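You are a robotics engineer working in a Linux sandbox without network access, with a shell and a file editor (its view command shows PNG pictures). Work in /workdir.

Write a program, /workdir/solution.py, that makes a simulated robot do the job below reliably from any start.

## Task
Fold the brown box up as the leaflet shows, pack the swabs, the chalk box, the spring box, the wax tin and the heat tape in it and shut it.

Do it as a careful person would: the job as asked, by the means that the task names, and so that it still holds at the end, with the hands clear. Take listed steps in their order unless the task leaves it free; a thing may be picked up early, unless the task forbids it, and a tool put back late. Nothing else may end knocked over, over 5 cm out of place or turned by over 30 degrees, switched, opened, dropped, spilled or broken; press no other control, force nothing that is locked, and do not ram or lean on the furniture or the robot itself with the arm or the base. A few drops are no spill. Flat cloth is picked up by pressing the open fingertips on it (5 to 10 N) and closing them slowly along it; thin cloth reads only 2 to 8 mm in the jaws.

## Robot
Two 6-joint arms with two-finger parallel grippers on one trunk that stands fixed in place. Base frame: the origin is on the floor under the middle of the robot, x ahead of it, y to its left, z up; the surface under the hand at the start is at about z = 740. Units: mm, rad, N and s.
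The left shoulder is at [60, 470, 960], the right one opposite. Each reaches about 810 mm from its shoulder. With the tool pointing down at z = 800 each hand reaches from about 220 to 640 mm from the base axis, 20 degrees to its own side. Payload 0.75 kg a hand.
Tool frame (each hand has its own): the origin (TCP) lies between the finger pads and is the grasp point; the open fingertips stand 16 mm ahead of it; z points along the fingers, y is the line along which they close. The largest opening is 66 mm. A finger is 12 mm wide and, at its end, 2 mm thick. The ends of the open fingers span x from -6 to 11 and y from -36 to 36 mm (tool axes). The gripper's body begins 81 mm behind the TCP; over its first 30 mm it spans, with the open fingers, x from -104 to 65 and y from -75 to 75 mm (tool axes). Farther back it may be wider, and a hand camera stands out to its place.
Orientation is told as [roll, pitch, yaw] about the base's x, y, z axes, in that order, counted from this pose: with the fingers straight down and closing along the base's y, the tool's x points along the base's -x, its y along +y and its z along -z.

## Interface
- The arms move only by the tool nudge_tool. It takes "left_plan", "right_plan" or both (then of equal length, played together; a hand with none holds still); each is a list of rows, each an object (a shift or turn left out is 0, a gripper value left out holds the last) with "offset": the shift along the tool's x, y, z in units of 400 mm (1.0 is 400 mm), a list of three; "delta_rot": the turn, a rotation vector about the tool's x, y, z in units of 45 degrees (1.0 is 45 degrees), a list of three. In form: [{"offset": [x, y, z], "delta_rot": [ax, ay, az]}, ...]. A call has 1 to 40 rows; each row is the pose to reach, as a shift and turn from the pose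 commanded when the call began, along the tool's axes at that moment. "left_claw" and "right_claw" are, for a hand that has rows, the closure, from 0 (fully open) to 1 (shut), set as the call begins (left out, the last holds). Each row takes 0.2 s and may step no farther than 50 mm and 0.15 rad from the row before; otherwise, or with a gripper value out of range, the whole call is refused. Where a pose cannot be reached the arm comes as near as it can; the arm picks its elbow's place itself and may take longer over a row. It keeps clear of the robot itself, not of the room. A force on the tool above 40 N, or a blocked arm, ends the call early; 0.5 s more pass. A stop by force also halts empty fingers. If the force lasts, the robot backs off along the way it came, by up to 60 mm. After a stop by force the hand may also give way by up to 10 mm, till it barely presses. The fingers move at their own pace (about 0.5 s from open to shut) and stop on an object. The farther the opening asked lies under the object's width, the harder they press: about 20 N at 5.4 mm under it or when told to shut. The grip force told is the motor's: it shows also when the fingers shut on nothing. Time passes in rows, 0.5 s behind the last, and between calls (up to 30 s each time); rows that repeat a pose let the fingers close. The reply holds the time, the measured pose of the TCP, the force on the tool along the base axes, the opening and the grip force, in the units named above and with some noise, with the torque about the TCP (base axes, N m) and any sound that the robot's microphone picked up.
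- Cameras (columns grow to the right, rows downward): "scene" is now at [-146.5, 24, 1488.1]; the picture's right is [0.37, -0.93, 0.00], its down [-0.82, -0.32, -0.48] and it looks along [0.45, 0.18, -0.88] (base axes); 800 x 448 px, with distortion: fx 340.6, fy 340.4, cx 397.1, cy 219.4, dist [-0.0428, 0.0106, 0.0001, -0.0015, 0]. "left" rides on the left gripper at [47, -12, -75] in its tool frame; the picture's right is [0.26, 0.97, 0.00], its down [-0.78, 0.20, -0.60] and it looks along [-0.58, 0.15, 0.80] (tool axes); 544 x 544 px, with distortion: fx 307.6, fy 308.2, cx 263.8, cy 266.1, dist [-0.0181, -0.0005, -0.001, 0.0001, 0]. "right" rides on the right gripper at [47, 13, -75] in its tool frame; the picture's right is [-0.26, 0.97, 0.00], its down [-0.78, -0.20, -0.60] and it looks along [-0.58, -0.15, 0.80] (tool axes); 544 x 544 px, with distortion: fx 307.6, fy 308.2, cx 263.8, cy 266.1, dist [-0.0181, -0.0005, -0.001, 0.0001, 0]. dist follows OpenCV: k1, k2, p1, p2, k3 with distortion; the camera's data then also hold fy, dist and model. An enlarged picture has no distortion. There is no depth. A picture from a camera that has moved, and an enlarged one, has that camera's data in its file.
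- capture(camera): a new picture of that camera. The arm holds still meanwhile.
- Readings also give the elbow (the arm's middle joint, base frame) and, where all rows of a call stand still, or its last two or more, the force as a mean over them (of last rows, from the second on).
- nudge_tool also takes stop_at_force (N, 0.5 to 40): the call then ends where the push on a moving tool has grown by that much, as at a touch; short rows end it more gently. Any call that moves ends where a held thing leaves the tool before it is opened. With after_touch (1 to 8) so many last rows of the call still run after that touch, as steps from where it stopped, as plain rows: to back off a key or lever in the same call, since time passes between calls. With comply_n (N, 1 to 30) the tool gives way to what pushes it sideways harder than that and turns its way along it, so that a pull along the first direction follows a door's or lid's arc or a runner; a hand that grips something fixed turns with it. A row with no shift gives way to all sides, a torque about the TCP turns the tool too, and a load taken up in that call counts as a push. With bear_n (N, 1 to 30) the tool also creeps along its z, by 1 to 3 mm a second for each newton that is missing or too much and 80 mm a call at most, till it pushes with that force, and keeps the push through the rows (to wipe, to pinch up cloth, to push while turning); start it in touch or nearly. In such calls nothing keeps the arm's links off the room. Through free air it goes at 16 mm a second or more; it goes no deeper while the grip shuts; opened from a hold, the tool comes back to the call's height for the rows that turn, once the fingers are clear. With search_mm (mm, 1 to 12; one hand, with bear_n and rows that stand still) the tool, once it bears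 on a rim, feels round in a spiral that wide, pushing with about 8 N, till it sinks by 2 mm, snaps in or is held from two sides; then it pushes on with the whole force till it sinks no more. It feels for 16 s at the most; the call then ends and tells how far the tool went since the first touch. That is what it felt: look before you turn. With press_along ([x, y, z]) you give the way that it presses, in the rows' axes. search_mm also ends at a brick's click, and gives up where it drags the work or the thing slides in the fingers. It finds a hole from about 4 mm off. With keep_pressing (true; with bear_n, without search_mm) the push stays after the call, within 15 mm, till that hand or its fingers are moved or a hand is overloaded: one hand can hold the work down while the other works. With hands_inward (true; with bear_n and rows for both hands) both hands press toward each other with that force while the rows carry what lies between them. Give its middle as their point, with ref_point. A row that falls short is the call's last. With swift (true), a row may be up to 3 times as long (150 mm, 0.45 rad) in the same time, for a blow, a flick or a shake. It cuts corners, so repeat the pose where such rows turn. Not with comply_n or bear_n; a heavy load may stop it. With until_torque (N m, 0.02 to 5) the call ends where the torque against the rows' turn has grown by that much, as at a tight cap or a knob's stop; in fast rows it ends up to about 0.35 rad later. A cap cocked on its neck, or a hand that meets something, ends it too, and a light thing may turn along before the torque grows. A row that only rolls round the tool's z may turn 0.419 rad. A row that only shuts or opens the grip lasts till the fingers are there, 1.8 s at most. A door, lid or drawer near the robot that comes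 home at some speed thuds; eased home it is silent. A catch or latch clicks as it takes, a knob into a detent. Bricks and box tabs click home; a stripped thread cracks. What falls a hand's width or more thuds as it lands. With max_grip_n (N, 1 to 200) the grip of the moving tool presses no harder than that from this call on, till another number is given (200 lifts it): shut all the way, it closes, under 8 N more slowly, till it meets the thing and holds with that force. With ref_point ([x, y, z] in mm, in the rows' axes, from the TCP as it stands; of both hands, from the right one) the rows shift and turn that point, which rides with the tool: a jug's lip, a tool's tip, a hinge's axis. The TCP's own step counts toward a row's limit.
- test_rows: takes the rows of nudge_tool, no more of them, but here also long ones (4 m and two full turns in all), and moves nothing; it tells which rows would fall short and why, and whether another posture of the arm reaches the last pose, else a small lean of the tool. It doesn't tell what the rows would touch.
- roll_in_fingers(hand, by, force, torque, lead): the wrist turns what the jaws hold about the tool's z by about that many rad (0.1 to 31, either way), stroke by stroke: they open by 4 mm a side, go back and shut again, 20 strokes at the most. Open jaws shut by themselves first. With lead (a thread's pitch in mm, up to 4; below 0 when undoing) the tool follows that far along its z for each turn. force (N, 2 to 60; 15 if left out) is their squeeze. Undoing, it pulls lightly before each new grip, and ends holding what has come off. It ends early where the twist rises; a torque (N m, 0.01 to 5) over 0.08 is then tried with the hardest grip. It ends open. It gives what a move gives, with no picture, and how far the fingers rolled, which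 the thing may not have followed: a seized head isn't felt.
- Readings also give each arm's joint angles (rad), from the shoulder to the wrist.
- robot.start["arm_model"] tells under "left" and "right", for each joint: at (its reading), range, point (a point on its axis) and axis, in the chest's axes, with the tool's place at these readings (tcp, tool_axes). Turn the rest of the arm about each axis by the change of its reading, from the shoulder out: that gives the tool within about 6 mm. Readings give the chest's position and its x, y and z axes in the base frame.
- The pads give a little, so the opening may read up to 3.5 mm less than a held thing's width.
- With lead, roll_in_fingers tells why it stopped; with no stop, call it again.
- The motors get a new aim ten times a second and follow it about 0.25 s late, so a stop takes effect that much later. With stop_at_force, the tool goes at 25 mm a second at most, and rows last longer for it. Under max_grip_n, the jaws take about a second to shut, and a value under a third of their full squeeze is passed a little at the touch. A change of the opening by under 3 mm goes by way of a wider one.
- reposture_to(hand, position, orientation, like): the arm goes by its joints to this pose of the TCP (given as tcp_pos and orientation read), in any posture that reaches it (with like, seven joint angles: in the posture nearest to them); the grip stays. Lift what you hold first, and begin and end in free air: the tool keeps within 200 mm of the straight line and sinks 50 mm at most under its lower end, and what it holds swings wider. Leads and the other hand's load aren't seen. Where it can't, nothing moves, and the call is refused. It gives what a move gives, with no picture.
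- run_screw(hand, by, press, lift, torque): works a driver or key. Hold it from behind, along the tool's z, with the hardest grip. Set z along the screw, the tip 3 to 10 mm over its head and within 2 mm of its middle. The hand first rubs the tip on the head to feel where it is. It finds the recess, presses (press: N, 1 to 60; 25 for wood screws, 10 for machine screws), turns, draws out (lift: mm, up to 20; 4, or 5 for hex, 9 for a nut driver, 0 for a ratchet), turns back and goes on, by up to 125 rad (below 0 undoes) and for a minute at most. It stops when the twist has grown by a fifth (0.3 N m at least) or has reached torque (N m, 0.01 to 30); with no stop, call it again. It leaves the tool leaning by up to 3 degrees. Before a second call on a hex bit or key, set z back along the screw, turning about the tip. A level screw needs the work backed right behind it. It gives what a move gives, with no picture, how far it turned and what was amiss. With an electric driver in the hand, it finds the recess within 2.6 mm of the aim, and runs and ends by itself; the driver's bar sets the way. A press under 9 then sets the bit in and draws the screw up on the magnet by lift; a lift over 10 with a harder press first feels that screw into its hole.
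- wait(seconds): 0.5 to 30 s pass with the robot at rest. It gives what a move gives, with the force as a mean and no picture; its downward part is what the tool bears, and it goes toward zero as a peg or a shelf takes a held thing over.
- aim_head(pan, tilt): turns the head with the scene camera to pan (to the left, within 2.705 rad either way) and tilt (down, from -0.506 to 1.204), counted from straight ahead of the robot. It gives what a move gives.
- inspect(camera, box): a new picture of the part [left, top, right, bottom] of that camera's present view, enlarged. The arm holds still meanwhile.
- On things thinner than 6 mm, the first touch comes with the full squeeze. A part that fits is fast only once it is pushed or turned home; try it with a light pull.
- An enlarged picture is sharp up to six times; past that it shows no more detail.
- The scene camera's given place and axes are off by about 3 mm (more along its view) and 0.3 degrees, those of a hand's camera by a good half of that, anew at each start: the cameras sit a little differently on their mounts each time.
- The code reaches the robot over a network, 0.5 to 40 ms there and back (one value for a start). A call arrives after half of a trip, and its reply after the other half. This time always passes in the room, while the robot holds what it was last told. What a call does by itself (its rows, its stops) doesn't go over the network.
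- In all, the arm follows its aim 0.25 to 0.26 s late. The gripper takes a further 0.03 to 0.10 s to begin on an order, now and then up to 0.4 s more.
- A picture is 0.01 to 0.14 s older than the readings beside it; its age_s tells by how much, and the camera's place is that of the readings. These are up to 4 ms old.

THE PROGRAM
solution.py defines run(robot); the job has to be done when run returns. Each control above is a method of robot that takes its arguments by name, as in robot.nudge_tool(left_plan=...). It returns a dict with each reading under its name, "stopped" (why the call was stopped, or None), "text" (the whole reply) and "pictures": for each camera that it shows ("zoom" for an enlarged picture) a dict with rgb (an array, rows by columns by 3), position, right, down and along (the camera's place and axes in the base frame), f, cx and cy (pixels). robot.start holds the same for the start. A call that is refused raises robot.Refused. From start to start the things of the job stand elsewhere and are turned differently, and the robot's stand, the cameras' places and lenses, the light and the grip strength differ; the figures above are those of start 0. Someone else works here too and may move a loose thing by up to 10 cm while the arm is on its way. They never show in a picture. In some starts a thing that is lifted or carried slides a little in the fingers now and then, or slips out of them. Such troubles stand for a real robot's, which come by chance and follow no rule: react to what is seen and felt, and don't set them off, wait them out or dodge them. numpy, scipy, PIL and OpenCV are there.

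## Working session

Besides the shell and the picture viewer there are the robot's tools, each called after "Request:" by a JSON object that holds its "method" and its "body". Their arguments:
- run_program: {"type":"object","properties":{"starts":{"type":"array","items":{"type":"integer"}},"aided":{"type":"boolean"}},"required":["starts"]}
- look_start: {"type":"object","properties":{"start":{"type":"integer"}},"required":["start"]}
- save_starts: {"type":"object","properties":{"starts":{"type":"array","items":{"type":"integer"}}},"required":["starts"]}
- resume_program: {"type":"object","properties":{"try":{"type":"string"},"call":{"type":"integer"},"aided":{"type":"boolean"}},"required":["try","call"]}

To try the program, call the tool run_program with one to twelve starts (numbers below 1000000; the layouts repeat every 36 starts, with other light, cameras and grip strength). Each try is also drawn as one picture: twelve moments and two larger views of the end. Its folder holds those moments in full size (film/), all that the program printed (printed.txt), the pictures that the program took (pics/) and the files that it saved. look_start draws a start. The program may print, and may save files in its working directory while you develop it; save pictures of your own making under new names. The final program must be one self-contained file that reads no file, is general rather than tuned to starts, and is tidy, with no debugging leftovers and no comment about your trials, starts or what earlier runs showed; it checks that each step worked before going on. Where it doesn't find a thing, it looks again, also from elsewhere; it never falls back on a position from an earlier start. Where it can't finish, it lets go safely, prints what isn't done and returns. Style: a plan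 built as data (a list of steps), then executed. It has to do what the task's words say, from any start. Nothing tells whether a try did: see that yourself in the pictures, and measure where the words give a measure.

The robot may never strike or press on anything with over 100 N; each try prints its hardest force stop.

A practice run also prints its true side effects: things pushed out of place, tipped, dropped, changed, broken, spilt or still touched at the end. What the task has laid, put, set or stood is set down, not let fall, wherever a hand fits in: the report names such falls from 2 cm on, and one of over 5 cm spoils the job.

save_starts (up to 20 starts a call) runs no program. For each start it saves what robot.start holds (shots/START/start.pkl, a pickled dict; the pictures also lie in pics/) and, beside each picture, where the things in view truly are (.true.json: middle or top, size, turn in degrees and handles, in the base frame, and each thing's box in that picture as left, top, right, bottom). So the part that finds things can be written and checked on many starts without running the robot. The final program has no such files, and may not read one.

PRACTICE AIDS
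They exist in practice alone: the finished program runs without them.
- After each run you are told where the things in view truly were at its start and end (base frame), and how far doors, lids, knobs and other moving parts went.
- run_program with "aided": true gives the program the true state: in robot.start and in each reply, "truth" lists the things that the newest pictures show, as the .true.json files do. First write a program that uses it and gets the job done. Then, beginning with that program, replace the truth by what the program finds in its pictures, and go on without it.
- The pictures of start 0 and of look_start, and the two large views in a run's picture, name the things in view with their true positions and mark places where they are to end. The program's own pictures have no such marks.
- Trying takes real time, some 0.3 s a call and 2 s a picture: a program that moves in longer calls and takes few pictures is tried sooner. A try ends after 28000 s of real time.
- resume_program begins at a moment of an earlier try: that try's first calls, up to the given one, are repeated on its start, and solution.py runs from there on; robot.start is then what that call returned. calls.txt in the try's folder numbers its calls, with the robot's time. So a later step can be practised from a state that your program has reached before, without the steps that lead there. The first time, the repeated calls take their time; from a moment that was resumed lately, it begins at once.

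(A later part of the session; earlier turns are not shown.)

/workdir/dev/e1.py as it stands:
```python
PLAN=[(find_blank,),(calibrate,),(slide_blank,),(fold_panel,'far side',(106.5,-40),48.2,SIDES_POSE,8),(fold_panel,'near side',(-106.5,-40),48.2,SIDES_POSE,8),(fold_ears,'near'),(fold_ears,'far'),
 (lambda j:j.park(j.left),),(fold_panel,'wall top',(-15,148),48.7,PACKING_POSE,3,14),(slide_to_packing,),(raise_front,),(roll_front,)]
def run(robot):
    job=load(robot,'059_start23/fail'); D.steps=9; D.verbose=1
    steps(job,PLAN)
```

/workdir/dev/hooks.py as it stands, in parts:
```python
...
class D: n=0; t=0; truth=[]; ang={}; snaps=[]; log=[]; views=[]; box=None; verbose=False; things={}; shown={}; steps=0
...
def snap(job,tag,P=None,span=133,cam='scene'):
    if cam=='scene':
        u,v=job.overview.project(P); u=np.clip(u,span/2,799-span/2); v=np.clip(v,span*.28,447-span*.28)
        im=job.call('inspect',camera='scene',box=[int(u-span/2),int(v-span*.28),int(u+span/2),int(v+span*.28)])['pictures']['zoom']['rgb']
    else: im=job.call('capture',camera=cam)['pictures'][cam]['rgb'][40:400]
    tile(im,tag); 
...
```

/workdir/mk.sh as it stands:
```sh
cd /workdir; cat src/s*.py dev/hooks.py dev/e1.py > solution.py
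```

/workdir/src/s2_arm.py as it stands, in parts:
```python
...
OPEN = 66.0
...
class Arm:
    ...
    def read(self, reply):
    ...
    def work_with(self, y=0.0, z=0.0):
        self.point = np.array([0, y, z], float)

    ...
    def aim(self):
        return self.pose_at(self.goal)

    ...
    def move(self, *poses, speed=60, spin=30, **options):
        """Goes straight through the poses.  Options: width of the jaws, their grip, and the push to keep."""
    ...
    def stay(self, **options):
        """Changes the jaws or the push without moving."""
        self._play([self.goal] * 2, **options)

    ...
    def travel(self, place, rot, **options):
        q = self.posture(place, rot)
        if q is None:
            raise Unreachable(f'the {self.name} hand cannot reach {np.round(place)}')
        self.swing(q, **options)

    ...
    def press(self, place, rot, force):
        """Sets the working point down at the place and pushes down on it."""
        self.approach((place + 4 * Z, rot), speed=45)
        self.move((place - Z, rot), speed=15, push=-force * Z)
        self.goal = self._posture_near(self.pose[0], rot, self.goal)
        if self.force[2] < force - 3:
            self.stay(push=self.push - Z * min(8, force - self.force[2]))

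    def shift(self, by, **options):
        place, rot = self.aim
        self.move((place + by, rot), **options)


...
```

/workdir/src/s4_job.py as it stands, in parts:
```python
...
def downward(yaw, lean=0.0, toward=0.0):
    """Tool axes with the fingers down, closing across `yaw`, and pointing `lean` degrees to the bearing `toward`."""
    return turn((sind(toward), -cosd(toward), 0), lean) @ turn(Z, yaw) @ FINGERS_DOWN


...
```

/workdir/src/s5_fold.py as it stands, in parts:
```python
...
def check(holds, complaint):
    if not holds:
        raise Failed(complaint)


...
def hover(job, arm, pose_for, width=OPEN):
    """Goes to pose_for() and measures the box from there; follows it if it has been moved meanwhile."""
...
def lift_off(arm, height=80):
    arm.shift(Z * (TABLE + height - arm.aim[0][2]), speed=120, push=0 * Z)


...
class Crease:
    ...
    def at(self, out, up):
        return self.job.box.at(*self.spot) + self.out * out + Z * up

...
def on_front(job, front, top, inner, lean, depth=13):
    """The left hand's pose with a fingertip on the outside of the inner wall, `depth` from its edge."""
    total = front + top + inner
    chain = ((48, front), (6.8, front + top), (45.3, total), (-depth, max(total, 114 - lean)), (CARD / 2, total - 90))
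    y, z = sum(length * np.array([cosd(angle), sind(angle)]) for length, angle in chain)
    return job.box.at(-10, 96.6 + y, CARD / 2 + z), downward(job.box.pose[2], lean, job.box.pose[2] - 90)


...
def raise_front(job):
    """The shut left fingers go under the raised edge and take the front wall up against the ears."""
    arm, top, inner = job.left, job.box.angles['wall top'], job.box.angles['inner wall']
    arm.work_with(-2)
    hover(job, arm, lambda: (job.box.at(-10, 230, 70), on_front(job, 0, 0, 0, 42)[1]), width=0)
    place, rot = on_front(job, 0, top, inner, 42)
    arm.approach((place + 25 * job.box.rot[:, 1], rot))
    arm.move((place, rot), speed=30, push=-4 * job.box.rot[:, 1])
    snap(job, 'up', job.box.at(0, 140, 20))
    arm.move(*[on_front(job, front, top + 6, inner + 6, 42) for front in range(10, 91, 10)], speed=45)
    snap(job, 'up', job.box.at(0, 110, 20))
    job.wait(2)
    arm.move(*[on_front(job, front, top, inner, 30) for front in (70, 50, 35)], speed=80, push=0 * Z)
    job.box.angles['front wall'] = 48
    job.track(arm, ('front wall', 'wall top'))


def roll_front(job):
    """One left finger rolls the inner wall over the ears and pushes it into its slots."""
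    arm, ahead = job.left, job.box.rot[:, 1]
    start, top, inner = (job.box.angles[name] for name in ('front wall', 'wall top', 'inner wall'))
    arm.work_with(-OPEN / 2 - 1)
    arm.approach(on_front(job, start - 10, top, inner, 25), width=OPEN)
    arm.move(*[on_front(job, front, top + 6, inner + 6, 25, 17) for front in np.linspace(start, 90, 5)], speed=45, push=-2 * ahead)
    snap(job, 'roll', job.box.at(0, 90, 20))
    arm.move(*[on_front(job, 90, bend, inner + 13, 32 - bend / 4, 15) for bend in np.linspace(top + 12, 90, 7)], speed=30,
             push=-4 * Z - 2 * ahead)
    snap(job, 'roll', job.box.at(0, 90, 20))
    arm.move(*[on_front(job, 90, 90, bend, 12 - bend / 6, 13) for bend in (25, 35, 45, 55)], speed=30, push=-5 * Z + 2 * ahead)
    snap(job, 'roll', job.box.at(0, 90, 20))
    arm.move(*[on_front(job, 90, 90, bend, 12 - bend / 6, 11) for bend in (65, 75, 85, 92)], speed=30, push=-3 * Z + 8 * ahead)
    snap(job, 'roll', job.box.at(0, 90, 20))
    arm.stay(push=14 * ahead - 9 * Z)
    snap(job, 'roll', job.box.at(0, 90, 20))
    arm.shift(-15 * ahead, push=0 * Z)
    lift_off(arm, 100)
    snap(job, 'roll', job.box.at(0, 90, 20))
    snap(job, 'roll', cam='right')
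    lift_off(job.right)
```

Request:
{"method": "resume_program", "body": {"try": "059_start23", "call": 272, "aided": true}}

```text
start 23: the program ran to its end; ended at 498 s after 37 calls; force stops 0; side effects: none; picture: runs/061_start23/film.png
truly, at the start (base frame, mm): brown box middle [437.0, -215.0, 741.0], turned -172.0 degrees; swabs middle [480.0, 182.0, 750.0], turned 115.0 degrees; brown box inside top [438.0, -217.0, 743.0], turned -172.0 degrees; chalk box middle [384.0, 276.0, 749.0], turned -116.0 degrees; spring box middle [562.0, 44.0, 750.0], turned -142.0 degrees; wax tin middle [440.0, 73.0, 750.0], turned 112.0 degrees; heat tape middle [288.0, 33.0, 749.0], turned 78.0 degrees; brown box right front ear middle [290.0, -113.0, 741.0], turned to -0.0 degrees (shut 90.0, open 0.0); brown box front wall middle [420.0, -96.0, 741.0], turned to -0.0 degrees (shut 90.0, open 0.0); brown box wall top middle [416.0, -69.0, 741.0], turned to -0.0 degrees (shut 90.0, open 0.0); brown box right side middle [308.0, -234.0, 741.0], turned to 0.0 degrees (shut 90.0, open 0.0); brown box inner wall middle [412.0, -42.0, 741.0], turned to 0.0 degrees (shut 90.0, open 0.0); brown box left front ear middle [549.0, -75.0, 741.0], turned to -0.0 degrees (shut 90.0, open 0.0); brown box right back ear middle [326.0, -353.0, 741.0], turned to 0.0 degrees (shut 90.0, open 0.0); brown box back wall middle [455.0, -335.0, 741.0], turned to -0.0 degrees (shut 90.0, open 0.0); brown box left side middle [567.0, -196.0, 741.0], turned to 0.0 degrees (shut 90.0, open 0.0)
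truly, at the end (base frame, mm): brown box middle [399.0, -85.0, 742.0], turned -175.0 degrees; swabs middle [480.0, 182.0, 750.0], turned 115.0 degrees; brown box inside top [399.0, -87.0, 743.0], turned -175.0 degrees; chalk box middle [384.0, 276.0, 749.0], turned -116.0 degrees; spring box middle [562.0, 44.0, 750.0], turned -142.0 degrees; wax tin middle [434.0, 130.0, 750.0], turned 122.0 degrees; heat tape middle [268.0, 105.0, 749.0], turned 112.0 degrees; brown box inner wall middle [390.0, 22.0, 801.0], turned to 38.5 degrees (shut 90.0, open 0.0); brown box wall top middle [388.0, 41.0, 782.0], turned to 49.7 degrees (shut 90.0, open 0.0); brown box back wall middle [409.0, -205.0, 741.0], turned to -0.0 degrees (shut 90.0, open 0.0); brown box right back ear middle [325.0, -193.0, 767.0], turned to 71.8 degrees (shut 90.0, open 0.0); brown box front wall middle [389.0, 26.0, 760.0], turned to 51.3 degrees (shut 90.0, open 0.0); brown box left back ear middle [489.0, -180.0, 766.0], turned to 71.2 degrees (shut 90.0, open 0.0); brown box left front ear middle [468.0, 16.0, 766.0], turned to 88.0 degrees (shut 90.0, open 0.0); brown box right front ear middle [312.0, 3.0, 767.0], turned to 86.9 degrees (shut 90.0, open 0.0); brown box right side middle [291.0, -94.0, 766.0], turned to 86.1 degrees (shut 90.0, open 0.0)
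truly, parts that move: brown box right front ear turns from 90 (shut) to 0 (open) degrees: -0 at the start, -0 to 90 on the way, 86.9 at the end; brown box front wall turns from 90 (shut) to 0 (open) degrees: -0 at the start, -0.2 to 90.5 on the way, 51.3 at the end; brown box wall top turns from 90 (shut) to 0 (open) degrees: -0 at the start, -0 to 89.1 on the way, 49.7 at the end; brown box right side turns from 90 (shut) to 0 (open) degrees: 0 at the start, 0 to 92 on the way, 86.1 at the end; brown box inner wall turns from 90 (shut) to 0 (open) degrees: 0 at the start, -1.7 to 73.3 on the way, 38.5 at the end; brown box left front ear turns from 90 (shut) to 0 (open) degrees: -0 at the start, -0 to 90 on the way, 88 at the end; brown box right back ear turns from 90 (shut) to 0 (open) degrees: 0 at the start, 0 to 81.4 on the way, 71.8 at the end; brown box back wall turns from 90 (shut) to 0 (open) degrees: -0 at the start, -0 to 0.3 on the way, -0 at the end
.3] z11.2 w 65.1 F [0 0 8] B406,-268,742,2 t0 
277 456 pin+8 r e [ 1.7 -7.   1. ] z5.9 w 63.6 F [ 1 -4 21] B406,-268,742,2 t0 nS=92 fS=92 nB=74 fB=72
278 460 slide_to_packing+7 r e [ 12.  -18.7  -0.1] z5.7 w 65.9 F [ -6 -11  23] B407,-99,741,5 t0 nS=88 fS=88 fB=71
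279 460 track [ 401.9 -100.2    5.4] wt=21(1) ns=90(2) nfe=88(2) nbe=82(2) fs=93(1) ffe=88(2) fbe=82(2) [390   5] | B407,-99,741,5 t0 
CHECKPOINT c10 279 460 B407,-99,741,5 t0 nS=88 fS=88 nF=86 fF=87 nB=74 fB=71
280 464 hover+3 l e [-2.   0.8 -1.6] z68.4 w 0.0 F [0 1 4] B407,-98,741,5 t0 WT=17
282 464 track [402.  -99.9   5.4] wt=21(1) ns=90(2) nfe=88(2) nbe=82(2) fs=93(0) ffe=88(2) fbe=82(2) [388   5] [57  4] | B407,-98,741,5 t0 
283 467 raise_front+6 l e [-1.6  1.3 -0.9] z5.5 w 0.0 F [-6  5  6] B407,-98,741,5 t0 
284 468 raise_front+6 l e [ 0.2 -0.  -0. ] z6.4 w 0.0 F [-7  5  5] B407,-98,741,5 t0 
285 470 raise_front+7 l e [-4.6  1.9 -1. ] z5.4 w 0.0 F [-11  16   8] B407,-98,741,5 t0 WT=15
287 474 raise_front+9 l e [-1.  -4.   4.3] z87.7 w 0.0 F [-7 10  3] B408,-97,741,5 t0 FW=89 WT=30 IW=6 nF=90 fF=90
290 479 raise_front+12 l e [ 1.1 -1.   2.7] z61.2 w 0.0 F [  8 -10  -7] B407,-97,741,5 t0 FW=48 WT=19 IW=2 nF=87
292 479 track [402.2 -98.2   5.4] fw=47(1) wt=21(1) ns=90(2) nfe=88(2) nbe=82(2) fs=93(1) ffe=88(2) fbe=82(2) [354   2] [18  0] | B407,-97,741,5 t0 
CHECKPOINT c11 292 479 B407,-97,741,5 t0 fS=88 FW=48 WT=19 nF=87 fF=88 nB=74 fB=71
293 481 roll_front+5 l e [ 1.4 -0.6  2.9] z64.1 w 65.9 F [ 8 -9 -7] B407,-97,741,5 t0 
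294 482 roll_front+5 l e [0.7 1.3 0.5] z61.7 w 65.9 F [-3  2  3] B407,-96,741,5 t0 
295 485 roll_front+6 l e [2.3 0.1 2.8] z83.0 w 65.5 F [-10  12   2] B407,-96,741,5 t0 FW=90 WT=26 IW=4 nF=90 fF=90
297 488 roll_front+8 l e [ 2.5 -0.4  4.3] z48.4 w 65.5 F [-10  14   7] B407,-96,741,5 t0 WT=79 IW=17
299 490 roll_front+11 l e [ 2.5 -0.7  3.5] z27.4 w 65.9 F [-5  5  8] B407,-96,741,5 t0 WT=88 IW=52
301 492 roll_front+13 l e [ 1.5 -1.2  5.8] z20.9 w 65.9 F [-7  1  8] B404,-88,741,5 t0 FW=89 IW=73
303 493 roll_front+15 l e [0.5 1.6 5.3] z20.4 w 65.9 F [  2 -15  10] B403,-85,741,5 t0 nB=72
305 494 roll_front+17 l e [ 4.8 -3.  14.9] z30.1 w 65.9 F [-2  3  4] B403,-85,741,5 t0 FW=84 WT=75 IW=54
306 496 lift_off+1 l e [2.  0.1 4.7] z104.7 w 65.9 F [ 2 -2 -6] B403,-84,741,5 t0 FW=52 WT=50 IW=38 nF=87 fF=88
309 498 lift_off+1 r e [-2.5 -3.  -7.3] z72.7 w 65.9 F [ 0  0 -7] B399,-85,742,5 t0 nS=86
CHECKPOINT c12 309 498 B399,-85,742,5 t0 nS=86 FW=51 WT=50 IW=38 nF=87 fF=88 nB=72 fB=71
```

View /workdir/runs/061_start23/snaps0.jpg

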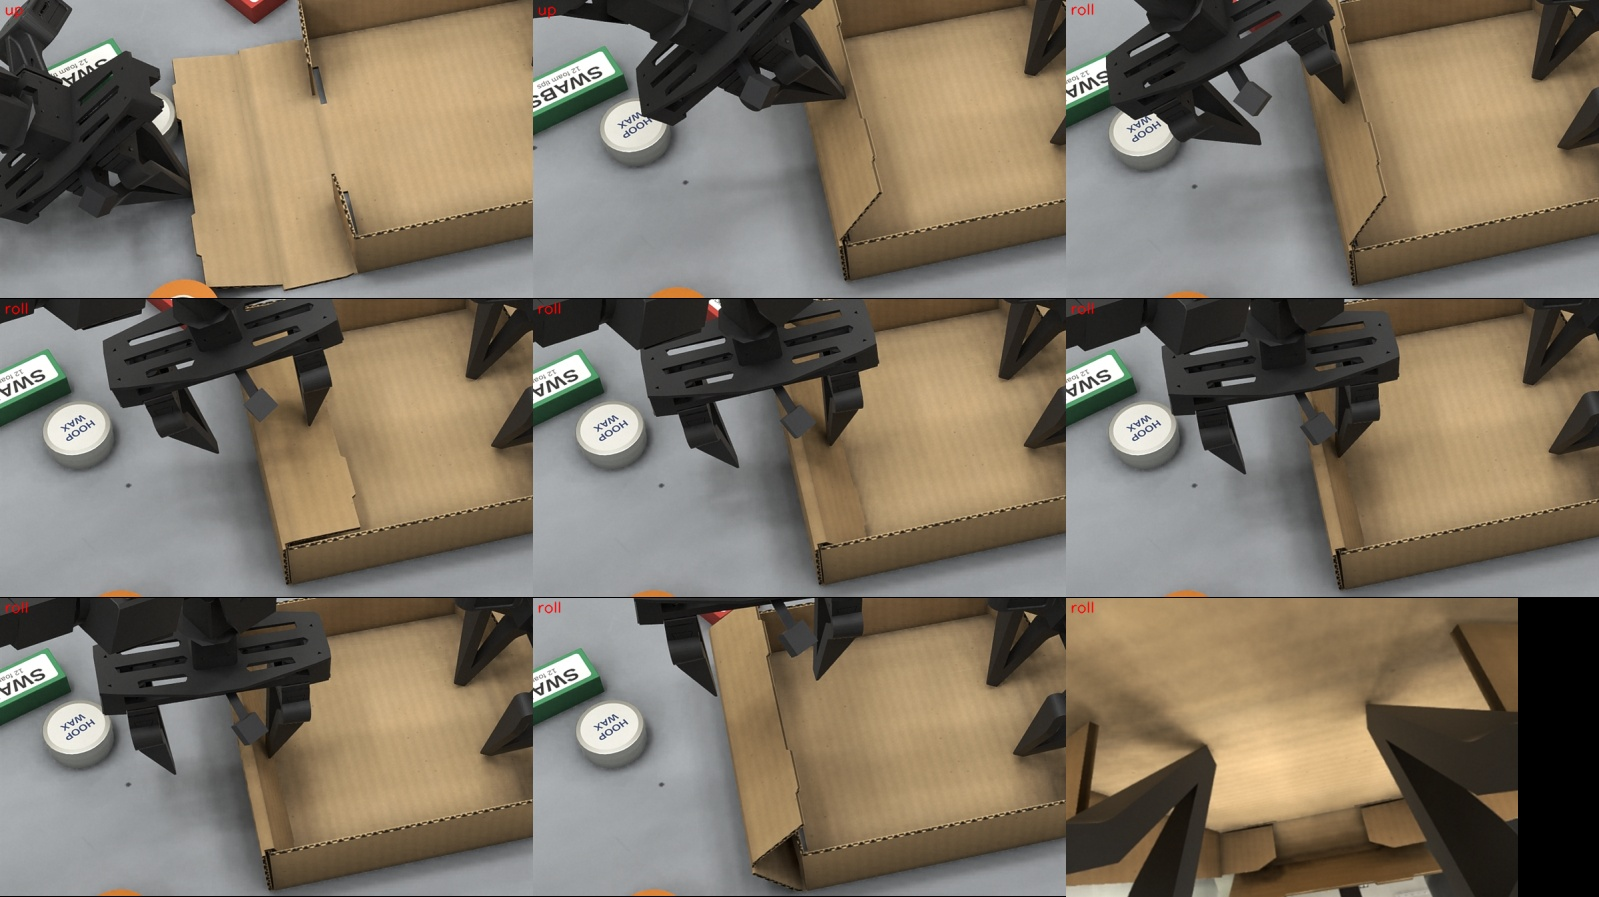

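```bash
cd /workdir; python3 - <<'E'
s=open('src/s5_fold.py').read()
i=s.index("    arm.move(*[on_front(job, 90, 90, bend, 12 - bend / 6, 13)")
s=s[:i]+'''    arm.move(*[on_front(job, 90, 90, bend, 12 - bend / 6, 16 - bend / 8) for bend in (25, 35, 45, 55, 65, 70)], speed=30, push=-8 * Z + 2 * ahead)
    snap(job, 'roll', job.box.at(0, 90, 20))
    arm.work_with()
    arm.move((job.box.at(-10, 93, 12), arm.aim[1]), width=0, push=-4 * Z)
    snap(job, 'roll', job.box.at(0, 90, 20))
    arm.stay()
    arm.stay(push=0 * Z, width=30)
    snap(job, 'roll', job.box.at(0, 90, 20))
    arm.stay(width=OPEN)
    lift_off(arm, 100)
    snap(job, 'roll', job.box.at(0, 90, 20))
    snap(job, 'roll', cam='right')
    lift_off(job.right)
'''
open('src/s5_fold.py','w').write(s)
s=open('dev/e1.py').read().replace("'059_start23/fail'); D.steps=9;","'061_start23/c11');")
open('dev/e1.py','w').write(s)
E
sh mk.sh; python3 dev/dry.py 23 v 2>&1 | grep -E "FAILED|dry|DRY|Error"
```

```text
dry ok 26 s 0 views
```

Request:
{"method": "resume_program", "body": {"try": "061_start23", "call": 292, "aided": true}}

```text
start 23: the program ran to its end; ended at 492 s after 11 calls; force stops 1, the hardest at 40 N; side effects: kit box is still touched; kit box front is still touched; kit box inner is still touched; picture: runs/062_start23/film.png
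truly, at the start (base frame, mm): brown box middle [437.0, -215.0, 741.0], turned -172.0 degrees; swabs middle [480.0, 182.0, 750.0], turned 115.0 degrees; brown box inside top [438.0, -217.0, 743.0], turned -172.0 degrees; chalk box middle [384.0, 276.0, 749.0], turned -116.0 degrees; spring box middle [562.0, 44.0, 750.0], turned -142.0 degrees; wax tin middle [440.0, 73.0, 750.0], turned 112.0 degrees; heat tape middle [288.0, 33.0, 749.0], turned 78.0 degrees; brown box right front ear middle [290.0, -113.0, 741.0], turned to -0.0 degrees (shut 90.0, open 0.0); brown box front wall middle [420.0, -96.0, 741.0], turned to -0.0 degrees (shut 90.0, open 0.0); brown box wall top middle [416.0, -69.0, 741.0], turned to -0.0 degrees (shut 90.0, open 0.0); brown box right side middle [308.0, -234.0, 741.0], turned to 0.0 degrees (shut 90.0, open 0.0); brown box inner wall middle [412.0, -42.0, 741.0], turned to 0.0 degrees (shut 90.0, open 0.0); brown box left front ear middle [549.0, -75.0, 741.0], turned to -0.0 degrees (shut 90.0, open 0.0); brown box right back ear middle [326.0, -353.0, 741.0], turned to 0.0 degrees (shut 90.0, open 0.0); brown box back wall middle [455.0, -335.0, 741.0], turned to -0.0 degrees (shut 90.0, open 0.0); brown box left side middle [567.0, -196.0, 741.0], turned to 0.0 degrees (shut 90.0, open 0.0)
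truly, at the end (base frame, mm): brown box middle [403.0, -83.0, 741.0], turned -175.0 degrees; swabs middle [480.0, 182.0, 750.0], turned 115.0 degrees; brown box inside top [403.0, -85.0, 743.0], turned -175.0 degrees; chalk box middle [384.0, 276.0, 749.0], turned -116.0 degrees; spring box middle [562.0, 44.0, 750.0], turned -142.0 degrees; wax tin middle [434.0, 130.0, 750.0], turned 122.0 degrees; heat tape middle [268.0, 105.0, 749.0], turned 112.0 degrees; brown box front wall middle [395.0, 13.0, 766.0], turned to 90.2 degrees (shut 90.0, open 0.0); brown box inner wall middle [395.0, 7.0, 768.0], turned to 110.3 degrees (shut 90.0, open 0.0); brown box wall top middle [395.0, 10.0, 791.0], turned to 69.8 degrees (shut 90.0, open 0.0); brown box back wall middle [414.0, -203.0, 742.0], turned to 0.3 degrees (shut 90.0, open 0.0); brown box right front ear middle [317.0, 3.0, 766.0], turned to 89.7 degrees (shut 90.0, open 0.0); brown box right back ear middle [331.0, -191.0, 766.0], turned to 73.4 degrees (shut 90.0, open 0.0); brown box left back ear middle [494.0, -178.0, 766.0], turned to 70.1 degrees (shut 90.0, open 0.0); brown box left front ear middle [473.0, 17.0, 766.0], turned to 89.7 degrees (shut 90.0, open 0.0); brown box right side middle [296.0, -93.0, 766.0], turned to 88.3 degrees (shut 90.0, open 0.0)
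truly, parts that move: brown box right front ear turns from 90 (shut) to 0 (open) degrees: -0 at the start, -0 to 90 on the way, 89.7 at the end; brown box front wall turns from 90 (shut) to 0 (open) degrees: -0 at the start, -0.1 to 90.5 on the way, 90.2 at the end; brown box wall top turns from 90 (shut) to 0 (open) degrees: -0 at the start, -0 to 87.6 on the way, 69.8 at the end; brown box right side turns from 90 (shut) to 0 (open) degrees: 0 at the start, 0 to 92 on the way, 88.3 at the end; brown box inner wall turns from 90 (shut) to 0 (open) degrees: 0 at the start, -0.8 to 110.3 on the way, 110.3 at the end; brown box left front ear turns from 90 (shut) to 0 (open) degrees: -0 at the start, -0 to 90 on the way, 89.7 at the end; brown box right back ear turns from 90 (shut) to 0 (open) degrees: 0 at the start, 0 to 81.3 on the way, 73.4 at the end; brown box back wall turns from 90 (shut) to 0 (open) degrees: -0 at the start, -0 to 0.3 on the way, 0.3 at the end
293 481 roll_front+5 l e [ 1.2 -0.4  2.6] z63.8 w 65.9 F [ 7 -7 -8] B407,-97,741,5 t0 nS=88 fS=88 FW=48 WT=19 nF=87 nB=74 fB=71
294 482 roll_front+5 l e [-0.5  1.6  0.2] z61.4 w 65.9 F [-4  4  3] B407,-96,741,5 t0 
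295 483 roll_front+5 l e [ 0.4  1.8 -0.4] z60.8 w 65.9 F [-5  6  4] B407,-96,741,5 t0 
296 486 roll_front+6 l e [-2.7  1.2 -0.6] z79.5 w 65.5 F [-10  13   2] B407,-96,741,5 t0 FW=90 WT=27 IW=4 nF=90 fF=90
298 489 roll_front+8 l e [-1.6 -0.4  2.5] z46.6 w 65.5 F [-9 14  8] B407,-96,741,5 t0 WT=82 IW=17
300 491 roll_front+11 l e [-2.8 -0.1 -3.2] z11.0 w 65.9 F [ 1 -2  7] B407,-95,741,6 t0 WT=88 IW=74
!! 302 stopped in row 4 (right hand): the force on the tool passed its limit at 40 N (the reading []
302 492 roll_front+14 l e [0. 0. 0.] z10.5 w 8.2 F [ 11 -16   1] B403,-83,741,5 t0 WT=70 IW=110
FAILED 11 roll_front a move ended early: stopped in row 4 (right hand): the force on the tool passed its limit at 40 N (the readings are from after the stop); the commanded pose is now the measured one
CHECKPOINT fail 303 492 B403,-83,741,5 t0 nS=88 FW=90 WT=70 IW=110 nF=90 fF=90 nB=73 fB=70
```

```bash
cd /workdir; python3 - <<'E'
s=open('src/s5_fold.py').read()
i=s.index("    arm.work_with()\n    arm.move((job.box.at(-10, 93, 12)")
s=s[:i]+'''    arm.stay(width=0, push=-4 * Z)
    snap(job, 'roll', job.box.at(0, 90, 20))
    for grip in (12, 8, 5):
        arm.stay(width=0, grip=grip)
    arm.stay(width=16, grip=200, push=-8 * Z + 3 * ahead)
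    snap(job, 'roll', job.box.at(0, 90, 20))
    arm.stay(width=OPEN, push=0 * Z)
    lift_off(arm, 100)
    snap(job, 'roll', job.box.at(0, 90, 20))
    snap(job, 'roll', cam='right')
    lift_off(job.right)
'''
open('src/s5_fold.py','w').write(s)
E
sh mk.sh; python3 dev/dry.py 23 v 2>&1 | grep -E "FAILED|dry|DRY|Error"
```

```text
dry ok 28 s 0 views
```

Request:
{"method": "resume_program", "body": {"try": "061_start23", "call": 292, "aided": true}}

```text
start 23: the program ran to its end; ended at 501 s after 21 calls; force stops 0; side effects: none; picture: runs/063_start23/film.png
truly, at the start (base frame, mm): brown box middle [437.0, -215.0, 741.0], turned -172.0 degrees; swabs middle [480.0, 182.0, 750.0], turned 115.0 degrees; brown box inside top [438.0, -217.0, 743.0], turned -172.0 degrees; chalk box middle [384.0, 276.0, 749.0], turned -116.0 degrees; spring box middle [562.0, 44.0, 750.0], turned -142.0 degrees; wax tin middle [440.0, 73.0, 750.0], turned 112.0 degrees; heat tape middle [288.0, 33.0, 749.0], turned 78.0 degrees; brown box right front ear middle [290.0, -113.0, 741.0], turned to -0.0 degrees (shut 90.0, open 0.0); brown box front wall middle [420.0, -96.0, 741.0], turned to -0.0 degrees (shut 90.0, open 0.0); brown box wall top middle [416.0, -69.0, 741.0], turned to -0.0 degrees (shut 90.0, open 0.0); brown box right side middle [308.0, -234.0, 741.0], turned to 0.0 degrees (shut 90.0, open 0.0); brown box inner wall middle [412.0, -42.0, 741.0], turned to 0.0 degrees (shut 90.0, open 0.0); brown box left front ear middle [549.0, -75.0, 741.0], turned to -0.0 degrees (shut 90.0, open 0.0); brown box right back ear middle [326.0, -353.0, 741.0], turned to 0.0 degrees (shut 90.0, open 0.0); brown box back wall middle [455.0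, -335.0, 741.0], turned to -0.0 degrees (shut 90.0, open 0.0); brown box left side middle [567.0, -196.0, 741.0], turned to 0.0 degrees (shut 90.0, open 0.0)
truly, at the end (base frame, mm): brown box middle [397.0, -81.0, 742.0], turned -174.0 degrees; swabs middle [480.0, 182.0, 750.0], turned 115.0 degrees; brown box inside top [397.0, -83.0, 743.0], turned -174.0 degrees; chalk box middle [384.0, 276.0, 749.0], turned -116.0 degrees; spring box middle [562.0, 44.0, 750.0], turned -142.0 degrees; wax tin middle [434.0, 130.0, 750.0], turned 122.0 degrees; heat tape middle [268.0, 105.0, 749.0], turned 112.0 degrees; brown box inner wall middle [387.0, 22.0, 794.0], turned to 62.1 degrees (shut 90.0, open 0.0); brown box wall top middle [384.0, 44.0, 783.0], turned to 45.7 degrees (shut 90.0, open 0.0); brown box back wall middle [409.0, -201.0, 741.0], turned to -0.0 degrees (shut 90.0, open 0.0); brown box right back ear middle [325.0, -190.0, 767.0], turned to 73.4 degrees (shut 90.0, open 0.0); brown box front wall middle [386.0, 30.0, 760.0], turned to 51.5 degrees (shut 90.0, open 0.0); brown box left back ear middle [489.0, -175.0, 766.0], turned to 70.1 degrees (shut 90.0, open 0.0); brown box left front ear middle [465.0, 20.0, 766.0], turned to 88.0 degrees (shut 90.0, open 0.0); brown box right front ear middle [309.0, 5.0, 767.0], turned to 86.9 degrees (shut 90.0, open 0.0); brown box right side middle [290.0, -92.0, 766.0], turned to 86.1 degrees (shut 90.0, open 0.0)
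truly, parts that move: brown box right front ear turns from 90 (shut) to 0 (open) degrees: -0 at the start, -0 to 90 on the way, 86.9 at the end; brown box front wall turns from 90 (shut) to 0 (open) degrees: -0 at the start, -0 to 90.5 on the way, 51.5 at the end; brown box wall top turns from 90 (shut) to 0 (open) degrees: -0 at the start, -0 to 87.2 on the way, 45.7 at the end; brown box right side turns from 90 (shut) to 0 (open) degrees: 0 at the start, 0 to 88.9 on the way, 86.1 at the end; brown box inner wall turns from 90 (shut) to 0 (open) degrees: 0 at the start, 0 to 110.9 on the way, 62.1 at the end; brown box left front ear turns from 90 (shut) to 0 (open) degrees: -0 at the start, -0 to 90 on the way, 88 at the end; brown box right back ear turns from 90 (shut) to 0 (open) degrees: 0 at the start, 0 to 73.6 on the way, 73.4 at the end; brown box back wall turns from 90 (shut) to 0 (open) degrees: -0 at the start, -0 to 0.3 on the way, -0 at the end
293 481 roll_front+5 l e [ 0.9 -0.4  2.7] z63.9 w 65.9 F [ 8 -8 -8] B407,-97,741,5 t0 nS=88 fS=88 FW=48 WT=19 nF=87 nB=74 fB=71
294 482 roll_front+5 l e [0.2 1.8 0.7] z61.9 w 65.9 F [-6  6  2] B407,-96,741,5 t0 
295 483 roll_front+5 l e [-0.2  0.5 -0.1] z61.1 w 65.9 F [-6  7  4] B407,-96,741,5 t0 
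296 486 roll_front+6 l e [-2.1  0.6 -0.7] z79.5 w 65.5 F [-8 13  2] B407,-96,741,5 t0 FW=90 WT=28 IW=4 nF=90 fF=90
298 489 roll_front+8 l e [-0.8 -0.4  2.6] z46.7 w 65.5 F [-9 14  8] B407,-96,741,5 t0 WT=82 IW=18
300 491 roll_front+11 l e [-1.6  0.1 -3.3] z11.0 w 65.9 F [-7  7  7] B407,-96,741,6 t0 WT=87 IW=74
302 492 roll_front+13 l e [-7.9 -0.4 -3.3] z11.0 w 8.2 F [-3  2  8] B400,-81,741,6 t0 WT=69 IW=111
304 493 roll_front+16 l e [-7.9 -0.3 -3.3] z11.0 w 8.6 F [-12  16   8] B400,-81,741,6 t0 
305 494 roll_front+16 l e [-8.  -0.4 -3.3] z11.0 w 9.0 F [ 0 -2  9] B400,-81,741,6 t0 
306 495 roll_front+16 l e [-8.  -0.3 -3.3] z10.9 w 9.0 F [-12  16   7] B400,-81,741,6 t0 
307 496 roll_front+17 l e [-3.5  2.8 -6.9] z7.4 w 16.4 F [ 0 -3  6] B400,-81,741,6 t0 IW=109
309 497 roll_front+19 l e [-0.5  2.3 -6.6] z7.6 w 65.9 F [-4  7 -1] B400,-81,741,6 t0 FW=84 WT=54 IW=82
310 499 lift_off+1 l e [-0.  -0.2  2.4] z102.4 w 65.5 F [ 2 -2 -6] B400,-81,741,6 t0 FW=52 WT=46 IW=62 nF=87 fF=88
313 501 lift_off+1 r e [-4.3 -2.2 -7.5] z72.5 w 65.9 F [ 0  0 -8] B397,-81,742,6 t0 nS=86
CHECKPOINT c12 313 501 B397,-81,742,6 t0 nS=86 FW=52 WT=46 IW=62 nF=87 fF=88 nB=73 fB=70
```

```bash
cd /workdir; python3 - <<'E'
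s=open('src/s5_fold.py').read()
i=s.index("    arm.stay(width=0, push=-4 * Z)")
s=s[:i]+'''    arm.stay(width=0, push=-4 * Z)
    job.box.angles.update({'front wall': 90, 'wall top': 70, 'inner wall': 110})
    job.box.pose[:2] += 14 * ahead[:2]
    check(5 < arm.width < 11, 'the inner wall does not lie against the ears')


def seat_tabs(job):
    """While the left jaws hold the double wall shut, the right fingertips press its top and so the tabs home."""
    arm = job.right

    def pose(z):
        return job.box.at(-80, 91, z), downward(job.box.pose[2] + 90, 40, job.box.pose[2])

    lift_off(arm, 100)
    arm.travel(job.box.at(-80, -30, 100), pose(0)[1], width=0)
    hover(job, arm, lambda: pose(80), width=0)
    arm.press(*pose(54), 22)
    snap(job, 'seat', job.box.at(0, 90, 20))
    job.left.stay(width=0, grip=6)
    job.left.stay(width=OPEN, grip=200, push=0 * Z)
    snap(job, 'seat', job.box.at(0, 90, 20))
    lift_off(arm, 100)
    snap(job, 'seat', cam='right')
    arm.shift(-100 * Y)
    lift_off(job.left, 100)
    snap(job, 'seat', job.box.at(0, 90, 20))
'''
s=s.replace("job.box.at(-10, 96.6 + y","job.box.at(0, 96.6 + y").replace("job.box.at(-10, 230","job.box.at(0, 230")
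s=s.replace("    snap(job, 'roll', job.box.at(0, 90, 20))\n","")
open('src/s5_fold.py','w').write(s)
s=open('dev/e1.py').read().replace("(roll_front,)]","(roll_front,),(seat_tabs,)]")
open('dev/e1.py','w').write(s)
E
sh mk.sh; python3 dev/dry.py 23 v 2>&1 | grep -E "FAILED|dry|DRY|Error"
```

```text
DRY plate ['move+13', 'approach+2', 'press+2'] right
DRY plate ['move+13', 'press+3', 'seat_tabs+10'] right
DRY plate ['stay+2', 'press+6', 'seat_tabs+10'] right
DRY plate ['run+2', '<module>+28'] right
DRY plate ['stay+2', 'seat_tabs+12', 'steps+3'] right
DRY plate ['stay+2', 'seat_tabs+13', 'steps+3'] right
DRY plate ['run+2', '<module>+28'] right
dry ok 39 s 2 views
```

```bash
cd /workdir; sed -i 's/downward(job.box.pose\[2\] + 90, 40, job.box.pose\[2\])/downward(job.box.pose[2] + 90, 27, job.box.pose[2])/' src/s5_fold.py; sh mk.sh; python3 dev/dry.py 23 v 2>&1 | grep -E "FAILED|dry|DRY|Error"
```

```text
DRY hands ['move+13', 'approach+2', 'press+2'] 22.876527166572803
DRY hands ['move+13', 'press+3', 'seat_tabs+10'] 22.6680575063584
DRY hands ['stay+2', 'press+6', 'seat_tabs+10'] 22.668106069932264
DRY hands ['run+2', '<module>+28'] 22.668106069932264
DRY hands ['stay+2', 'seat_tabs+12', 'steps+3'] 22.668106069932264
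DRY hands ['stay+2', 'seat_tabs+13', 'steps+3'] 22.668106069932264
DRY hands ['run+2', '<module>+28'] 22.668106069932264
dry ok 39 s 2 views
```

Request:
{"method": "resume_program", "body": {"try": "061_start23", "call": 292, "aided": true}}

```text
start 23: the program ran to its end; ended at 512 s after 24 calls; force stops 0; side effects: none; picture: runs/064_start23/film.png
truly, at the start (base frame, mm): brown box middle [437.0, -215.0, 741.0], turned -172.0 degrees; swabs middle [480.0, 182.0, 750.0], turned 115.0 degrees; brown box inside top [438.0, -217.0, 743.0], turned -172.0 degrees; chalk box middle [384.0, 276.0, 749.0], turned -116.0 degrees; spring box middle [562.0, 44.0, 750.0], turned -142.0 degrees; wax tin middle [440.0, 73.0, 750.0], turned 112.0 degrees; heat tape middle [288.0, 33.0, 749.0], turned 78.0 degrees; brown box right front ear middle [290.0, -113.0, 741.0], turned to -0.0 degrees (shut 90.0, open 0.0); brown box front wall middle [420.0, -96.0, 741.0], turned to -0.0 degrees (shut 90.0, open 0.0); brown box wall top middle [416.0, -69.0, 741.0], turned to -0.0 degrees (shut 90.0, open 0.0); brown box right side middle [308.0, -234.0, 741.0], turned to 0.0 degrees (shut 90.0, open 0.0); brown box inner wall middle [412.0, -42.0, 741.0], turned to 0.0 degrees (shut 90.0, open 0.0); brown box left front ear middle [549.0, -75.0, 741.0], turned to -0.0 degrees (shut 90.0, open 0.0); brown box right back ear middle [326.0, -353.0, 741.0], turned to 0.0 degrees (shut 90.0, open 0.0); brown box back wall middle [455.0, -335.0, 741.0], turned to -0.0 degrees (shut 90.0, open 0.0); brown box left side middle [567.0, -196.0, 741.0], turned to 0.0 degrees (shut 90.0, open 0.0)
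truly, at the end (base frame, mm): brown box middle [398.0, -85.0, 742.0], turned -175.0 degrees; swabs middle [480.0, 182.0, 750.0], turned 115.0 degrees; brown box inside top [398.0, -87.0, 743.0], turned -175.0 degrees; chalk box middle [384.0, 276.0, 749.0], turned -116.0 degrees; spring box middle [562.0, 44.0, 750.0], turned -142.0 degrees; wax tin middle [434.0, 130.0, 750.0], turned 122.0 degrees; heat tape middle [268.0, 105.0, 749.0], turned 112.0 degrees; brown box wall top middle [389.0, 8.0, 790.0], turned to 81.3 degrees (shut 90.0, open 0.0); brown box right side middle [291.0, -95.0, 766.0], turned to 88.9 degrees (shut 90.0, open 0.0); brown box inner wall middle [389.0, 4.0, 767.0], turned to 97.8 degrees (shut 90.0, open 0.0); brown box front wall middle [388.0, 11.0, 766.0], turned to 89.5 degrees (shut 90.0, open 0.0); brown box left front ear middle [466.0, 15.0, 766.0], turned to 89.6 degrees (shut 90.0, open 0.0); brown box right front ear middle [311.0, 0.0, 766.0], turned to 89.6 degrees (shut 90.0, open 0.0); brown box right back ear middle [326.0, -193.0, 766.0], turned to 73.3 degrees (shut 90.0, open 0.0); brown box left side middle [504.0, -75.0, 766.0], turned to 88.9 degrees (shut 90.0, open 0.0); brown box back wall middle [409.0, -205.0, 741.0], turned to -0.0 degrees (shut 90.0, open 0.0)
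truly, parts that move: brown box right front ear turns from 90 (shut) to 0 (open) degrees: -0 at the start, -0 to 90 on the way, 89.6 at the end; brown box front wall turns from 90 (shut) to 0 (open) degrees: -0 at the start, -0 to 90.5 on the way, 89.5 at the end; brown box wall top turns from 90 (shut) to 0 (open) degrees: -0 at the start, -0 to 87.5 on the way, 81.3 at the end; brown box right side turns from 90 (shut) to 0 (open) degrees: 0 at the start, 0 to 88.9 on the way, 88.9 at the end; brown box inner wall turns from 90 (shut) to 0 (open) degrees: 0 at the start, 0 to 110.6 on the way, 97.8 at the end; brown box left front ear turns from 90 (shut) to 0 (open) degrees: -0 at the start, -0 to 90 on the way, 89.6 at the end; brown box right back ear turns from 90 (shut) to 0 (open) degrees: 0 at the start, 0 to 73.5 on the way, 73.3 at the end; brown box back wall turns from 90 (shut) to 0 (open) degrees: -0 at the start, -0 to 0.3 on the way, -0 at the end
293 481 roll_front+5 l e [ 0.9 -0.6  3. ] z64.3 w 65.9 F [ 7 -6 -5] B407,-97,741,5 t0 nS=88 fS=88 FW=48 WT=19 fF=88 nB=74 fB=71
294 482 roll_front+5 l e [ 0.3 -0.3  2.8] z64.0 w 65.9 F [ 2 -2  4] B407,-96,741,5 t0 
295 483 roll_front+5 l e [-0.2  1.7 -1.2] z60.0 w 65.9 F [-7  7  2] B407,-96,741,5 t0 
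296 486 roll_front+6 l e [-2.1  1.3 -1.1] z79.1 w 65.5 F [-10  13   2] B407,-96,741,5 t0 FW=90 WT=27 IW=4 nF=90 fF=90
297 489 roll_front+7 l e [-0.5 -0.4  1.8] z45.9 w 65.9 F [-9 14  8] B407,-96,741,5 t0 WT=82 IW=18
298 491 roll_front+9 l e [-3.6  0.4 -5. ] z9.3 w 65.9 F [-7  8  8] B406,-94,741,6 t0 WT=88 IW=74
299 492 roll_front+10 l e [-8.7  0.4 -5.4] z8.9 w 8.2 F [-7  9  7] B400,-80,741,6 t0 WT=70 IW=111
CHECKPOINT c12 299 492 B400,-80,741,6 t0 nS=88 FW=90 WT=70 IW=111 nF=90 fF=90 nB=73 fB=70
300 494 lift_off+1 r e [-3.5 -2.9 -7.2] z92.8 w 65.9 F [-1  0 -8] B399,-81,742,5 t0 
301 497 seat_tabs+8 r e [-0.7  1.   0.7] z100.7 w 0.0 F [ 4  9 -4] B399,-81,742,5 t0 
302 499 hover+3 r e [ 0.5 -0.3  1.3] z81.3 w 0.0 F [ -3 -13   2] B399,-81,742,5 t0 
304 499 track [394.7 -82.5   4.9] fw=90(1) wt=70(2) iw=110(2) ns=90(2) nfe=88(2) nbe=82(2) fs=93(1) ffe=88(2) fbe=82(2) [235  38] [50  8] | B399,-81,742,5 t0 
305 501 seat_tabs+10 r e [1.  0.8 1. ] z59.0 w 0.0 F [0 2 5] B399,-81,742,5 t0 
306 502 seat_tabs+10 r e [-0.   0.9 -0.9] z57.1 w 0.0 F [-1 -2  2] B400,-81,742,5 t0 
307 504 seat_tabs+10 r e [-0.4  0.3  0.6] z53.6 w 0.0 F [ 1  7 22] B400,-81,742,5 t0 
!! 309 None ['heard: click, click']
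309 504 seat_tabs+12 l e [-7.7 -0.6 -5.1] z9.1 w 9.0 F [0 0 5] B400,-81,742,5 t0 WT=80 IW=100
310 506 seat_tabs+13 l e [-2.2  1.5 -4.7] z9.6 w 65.9 F [0 2 1] B400,-81,742,5 t0 IW=98
312 507 lift_off+1 r e [ -2.6  -2.1 -10.9] z89.1 w 0.0 F [ 0  0 -8] B398,-85,742,5 t0 
314 510 seat_tabs+17 r e [-1.   0.  -1.3] z98.7 w 0.0 F [ 5 12 -4] B398,-85,742,5 t0 
315 512 lift_off+1 l e [-0.9 -0.1  2.7] z102.7 w 65.9 F [ 4 -7 -5] B398,-85,742,5 t0 
CHECKPOINT c13 316 512 B398,-85,742,5 t0 nS=89 fS=89 FW=90 WT=81 IW=98 nF=90 fF=90 nB=73
```

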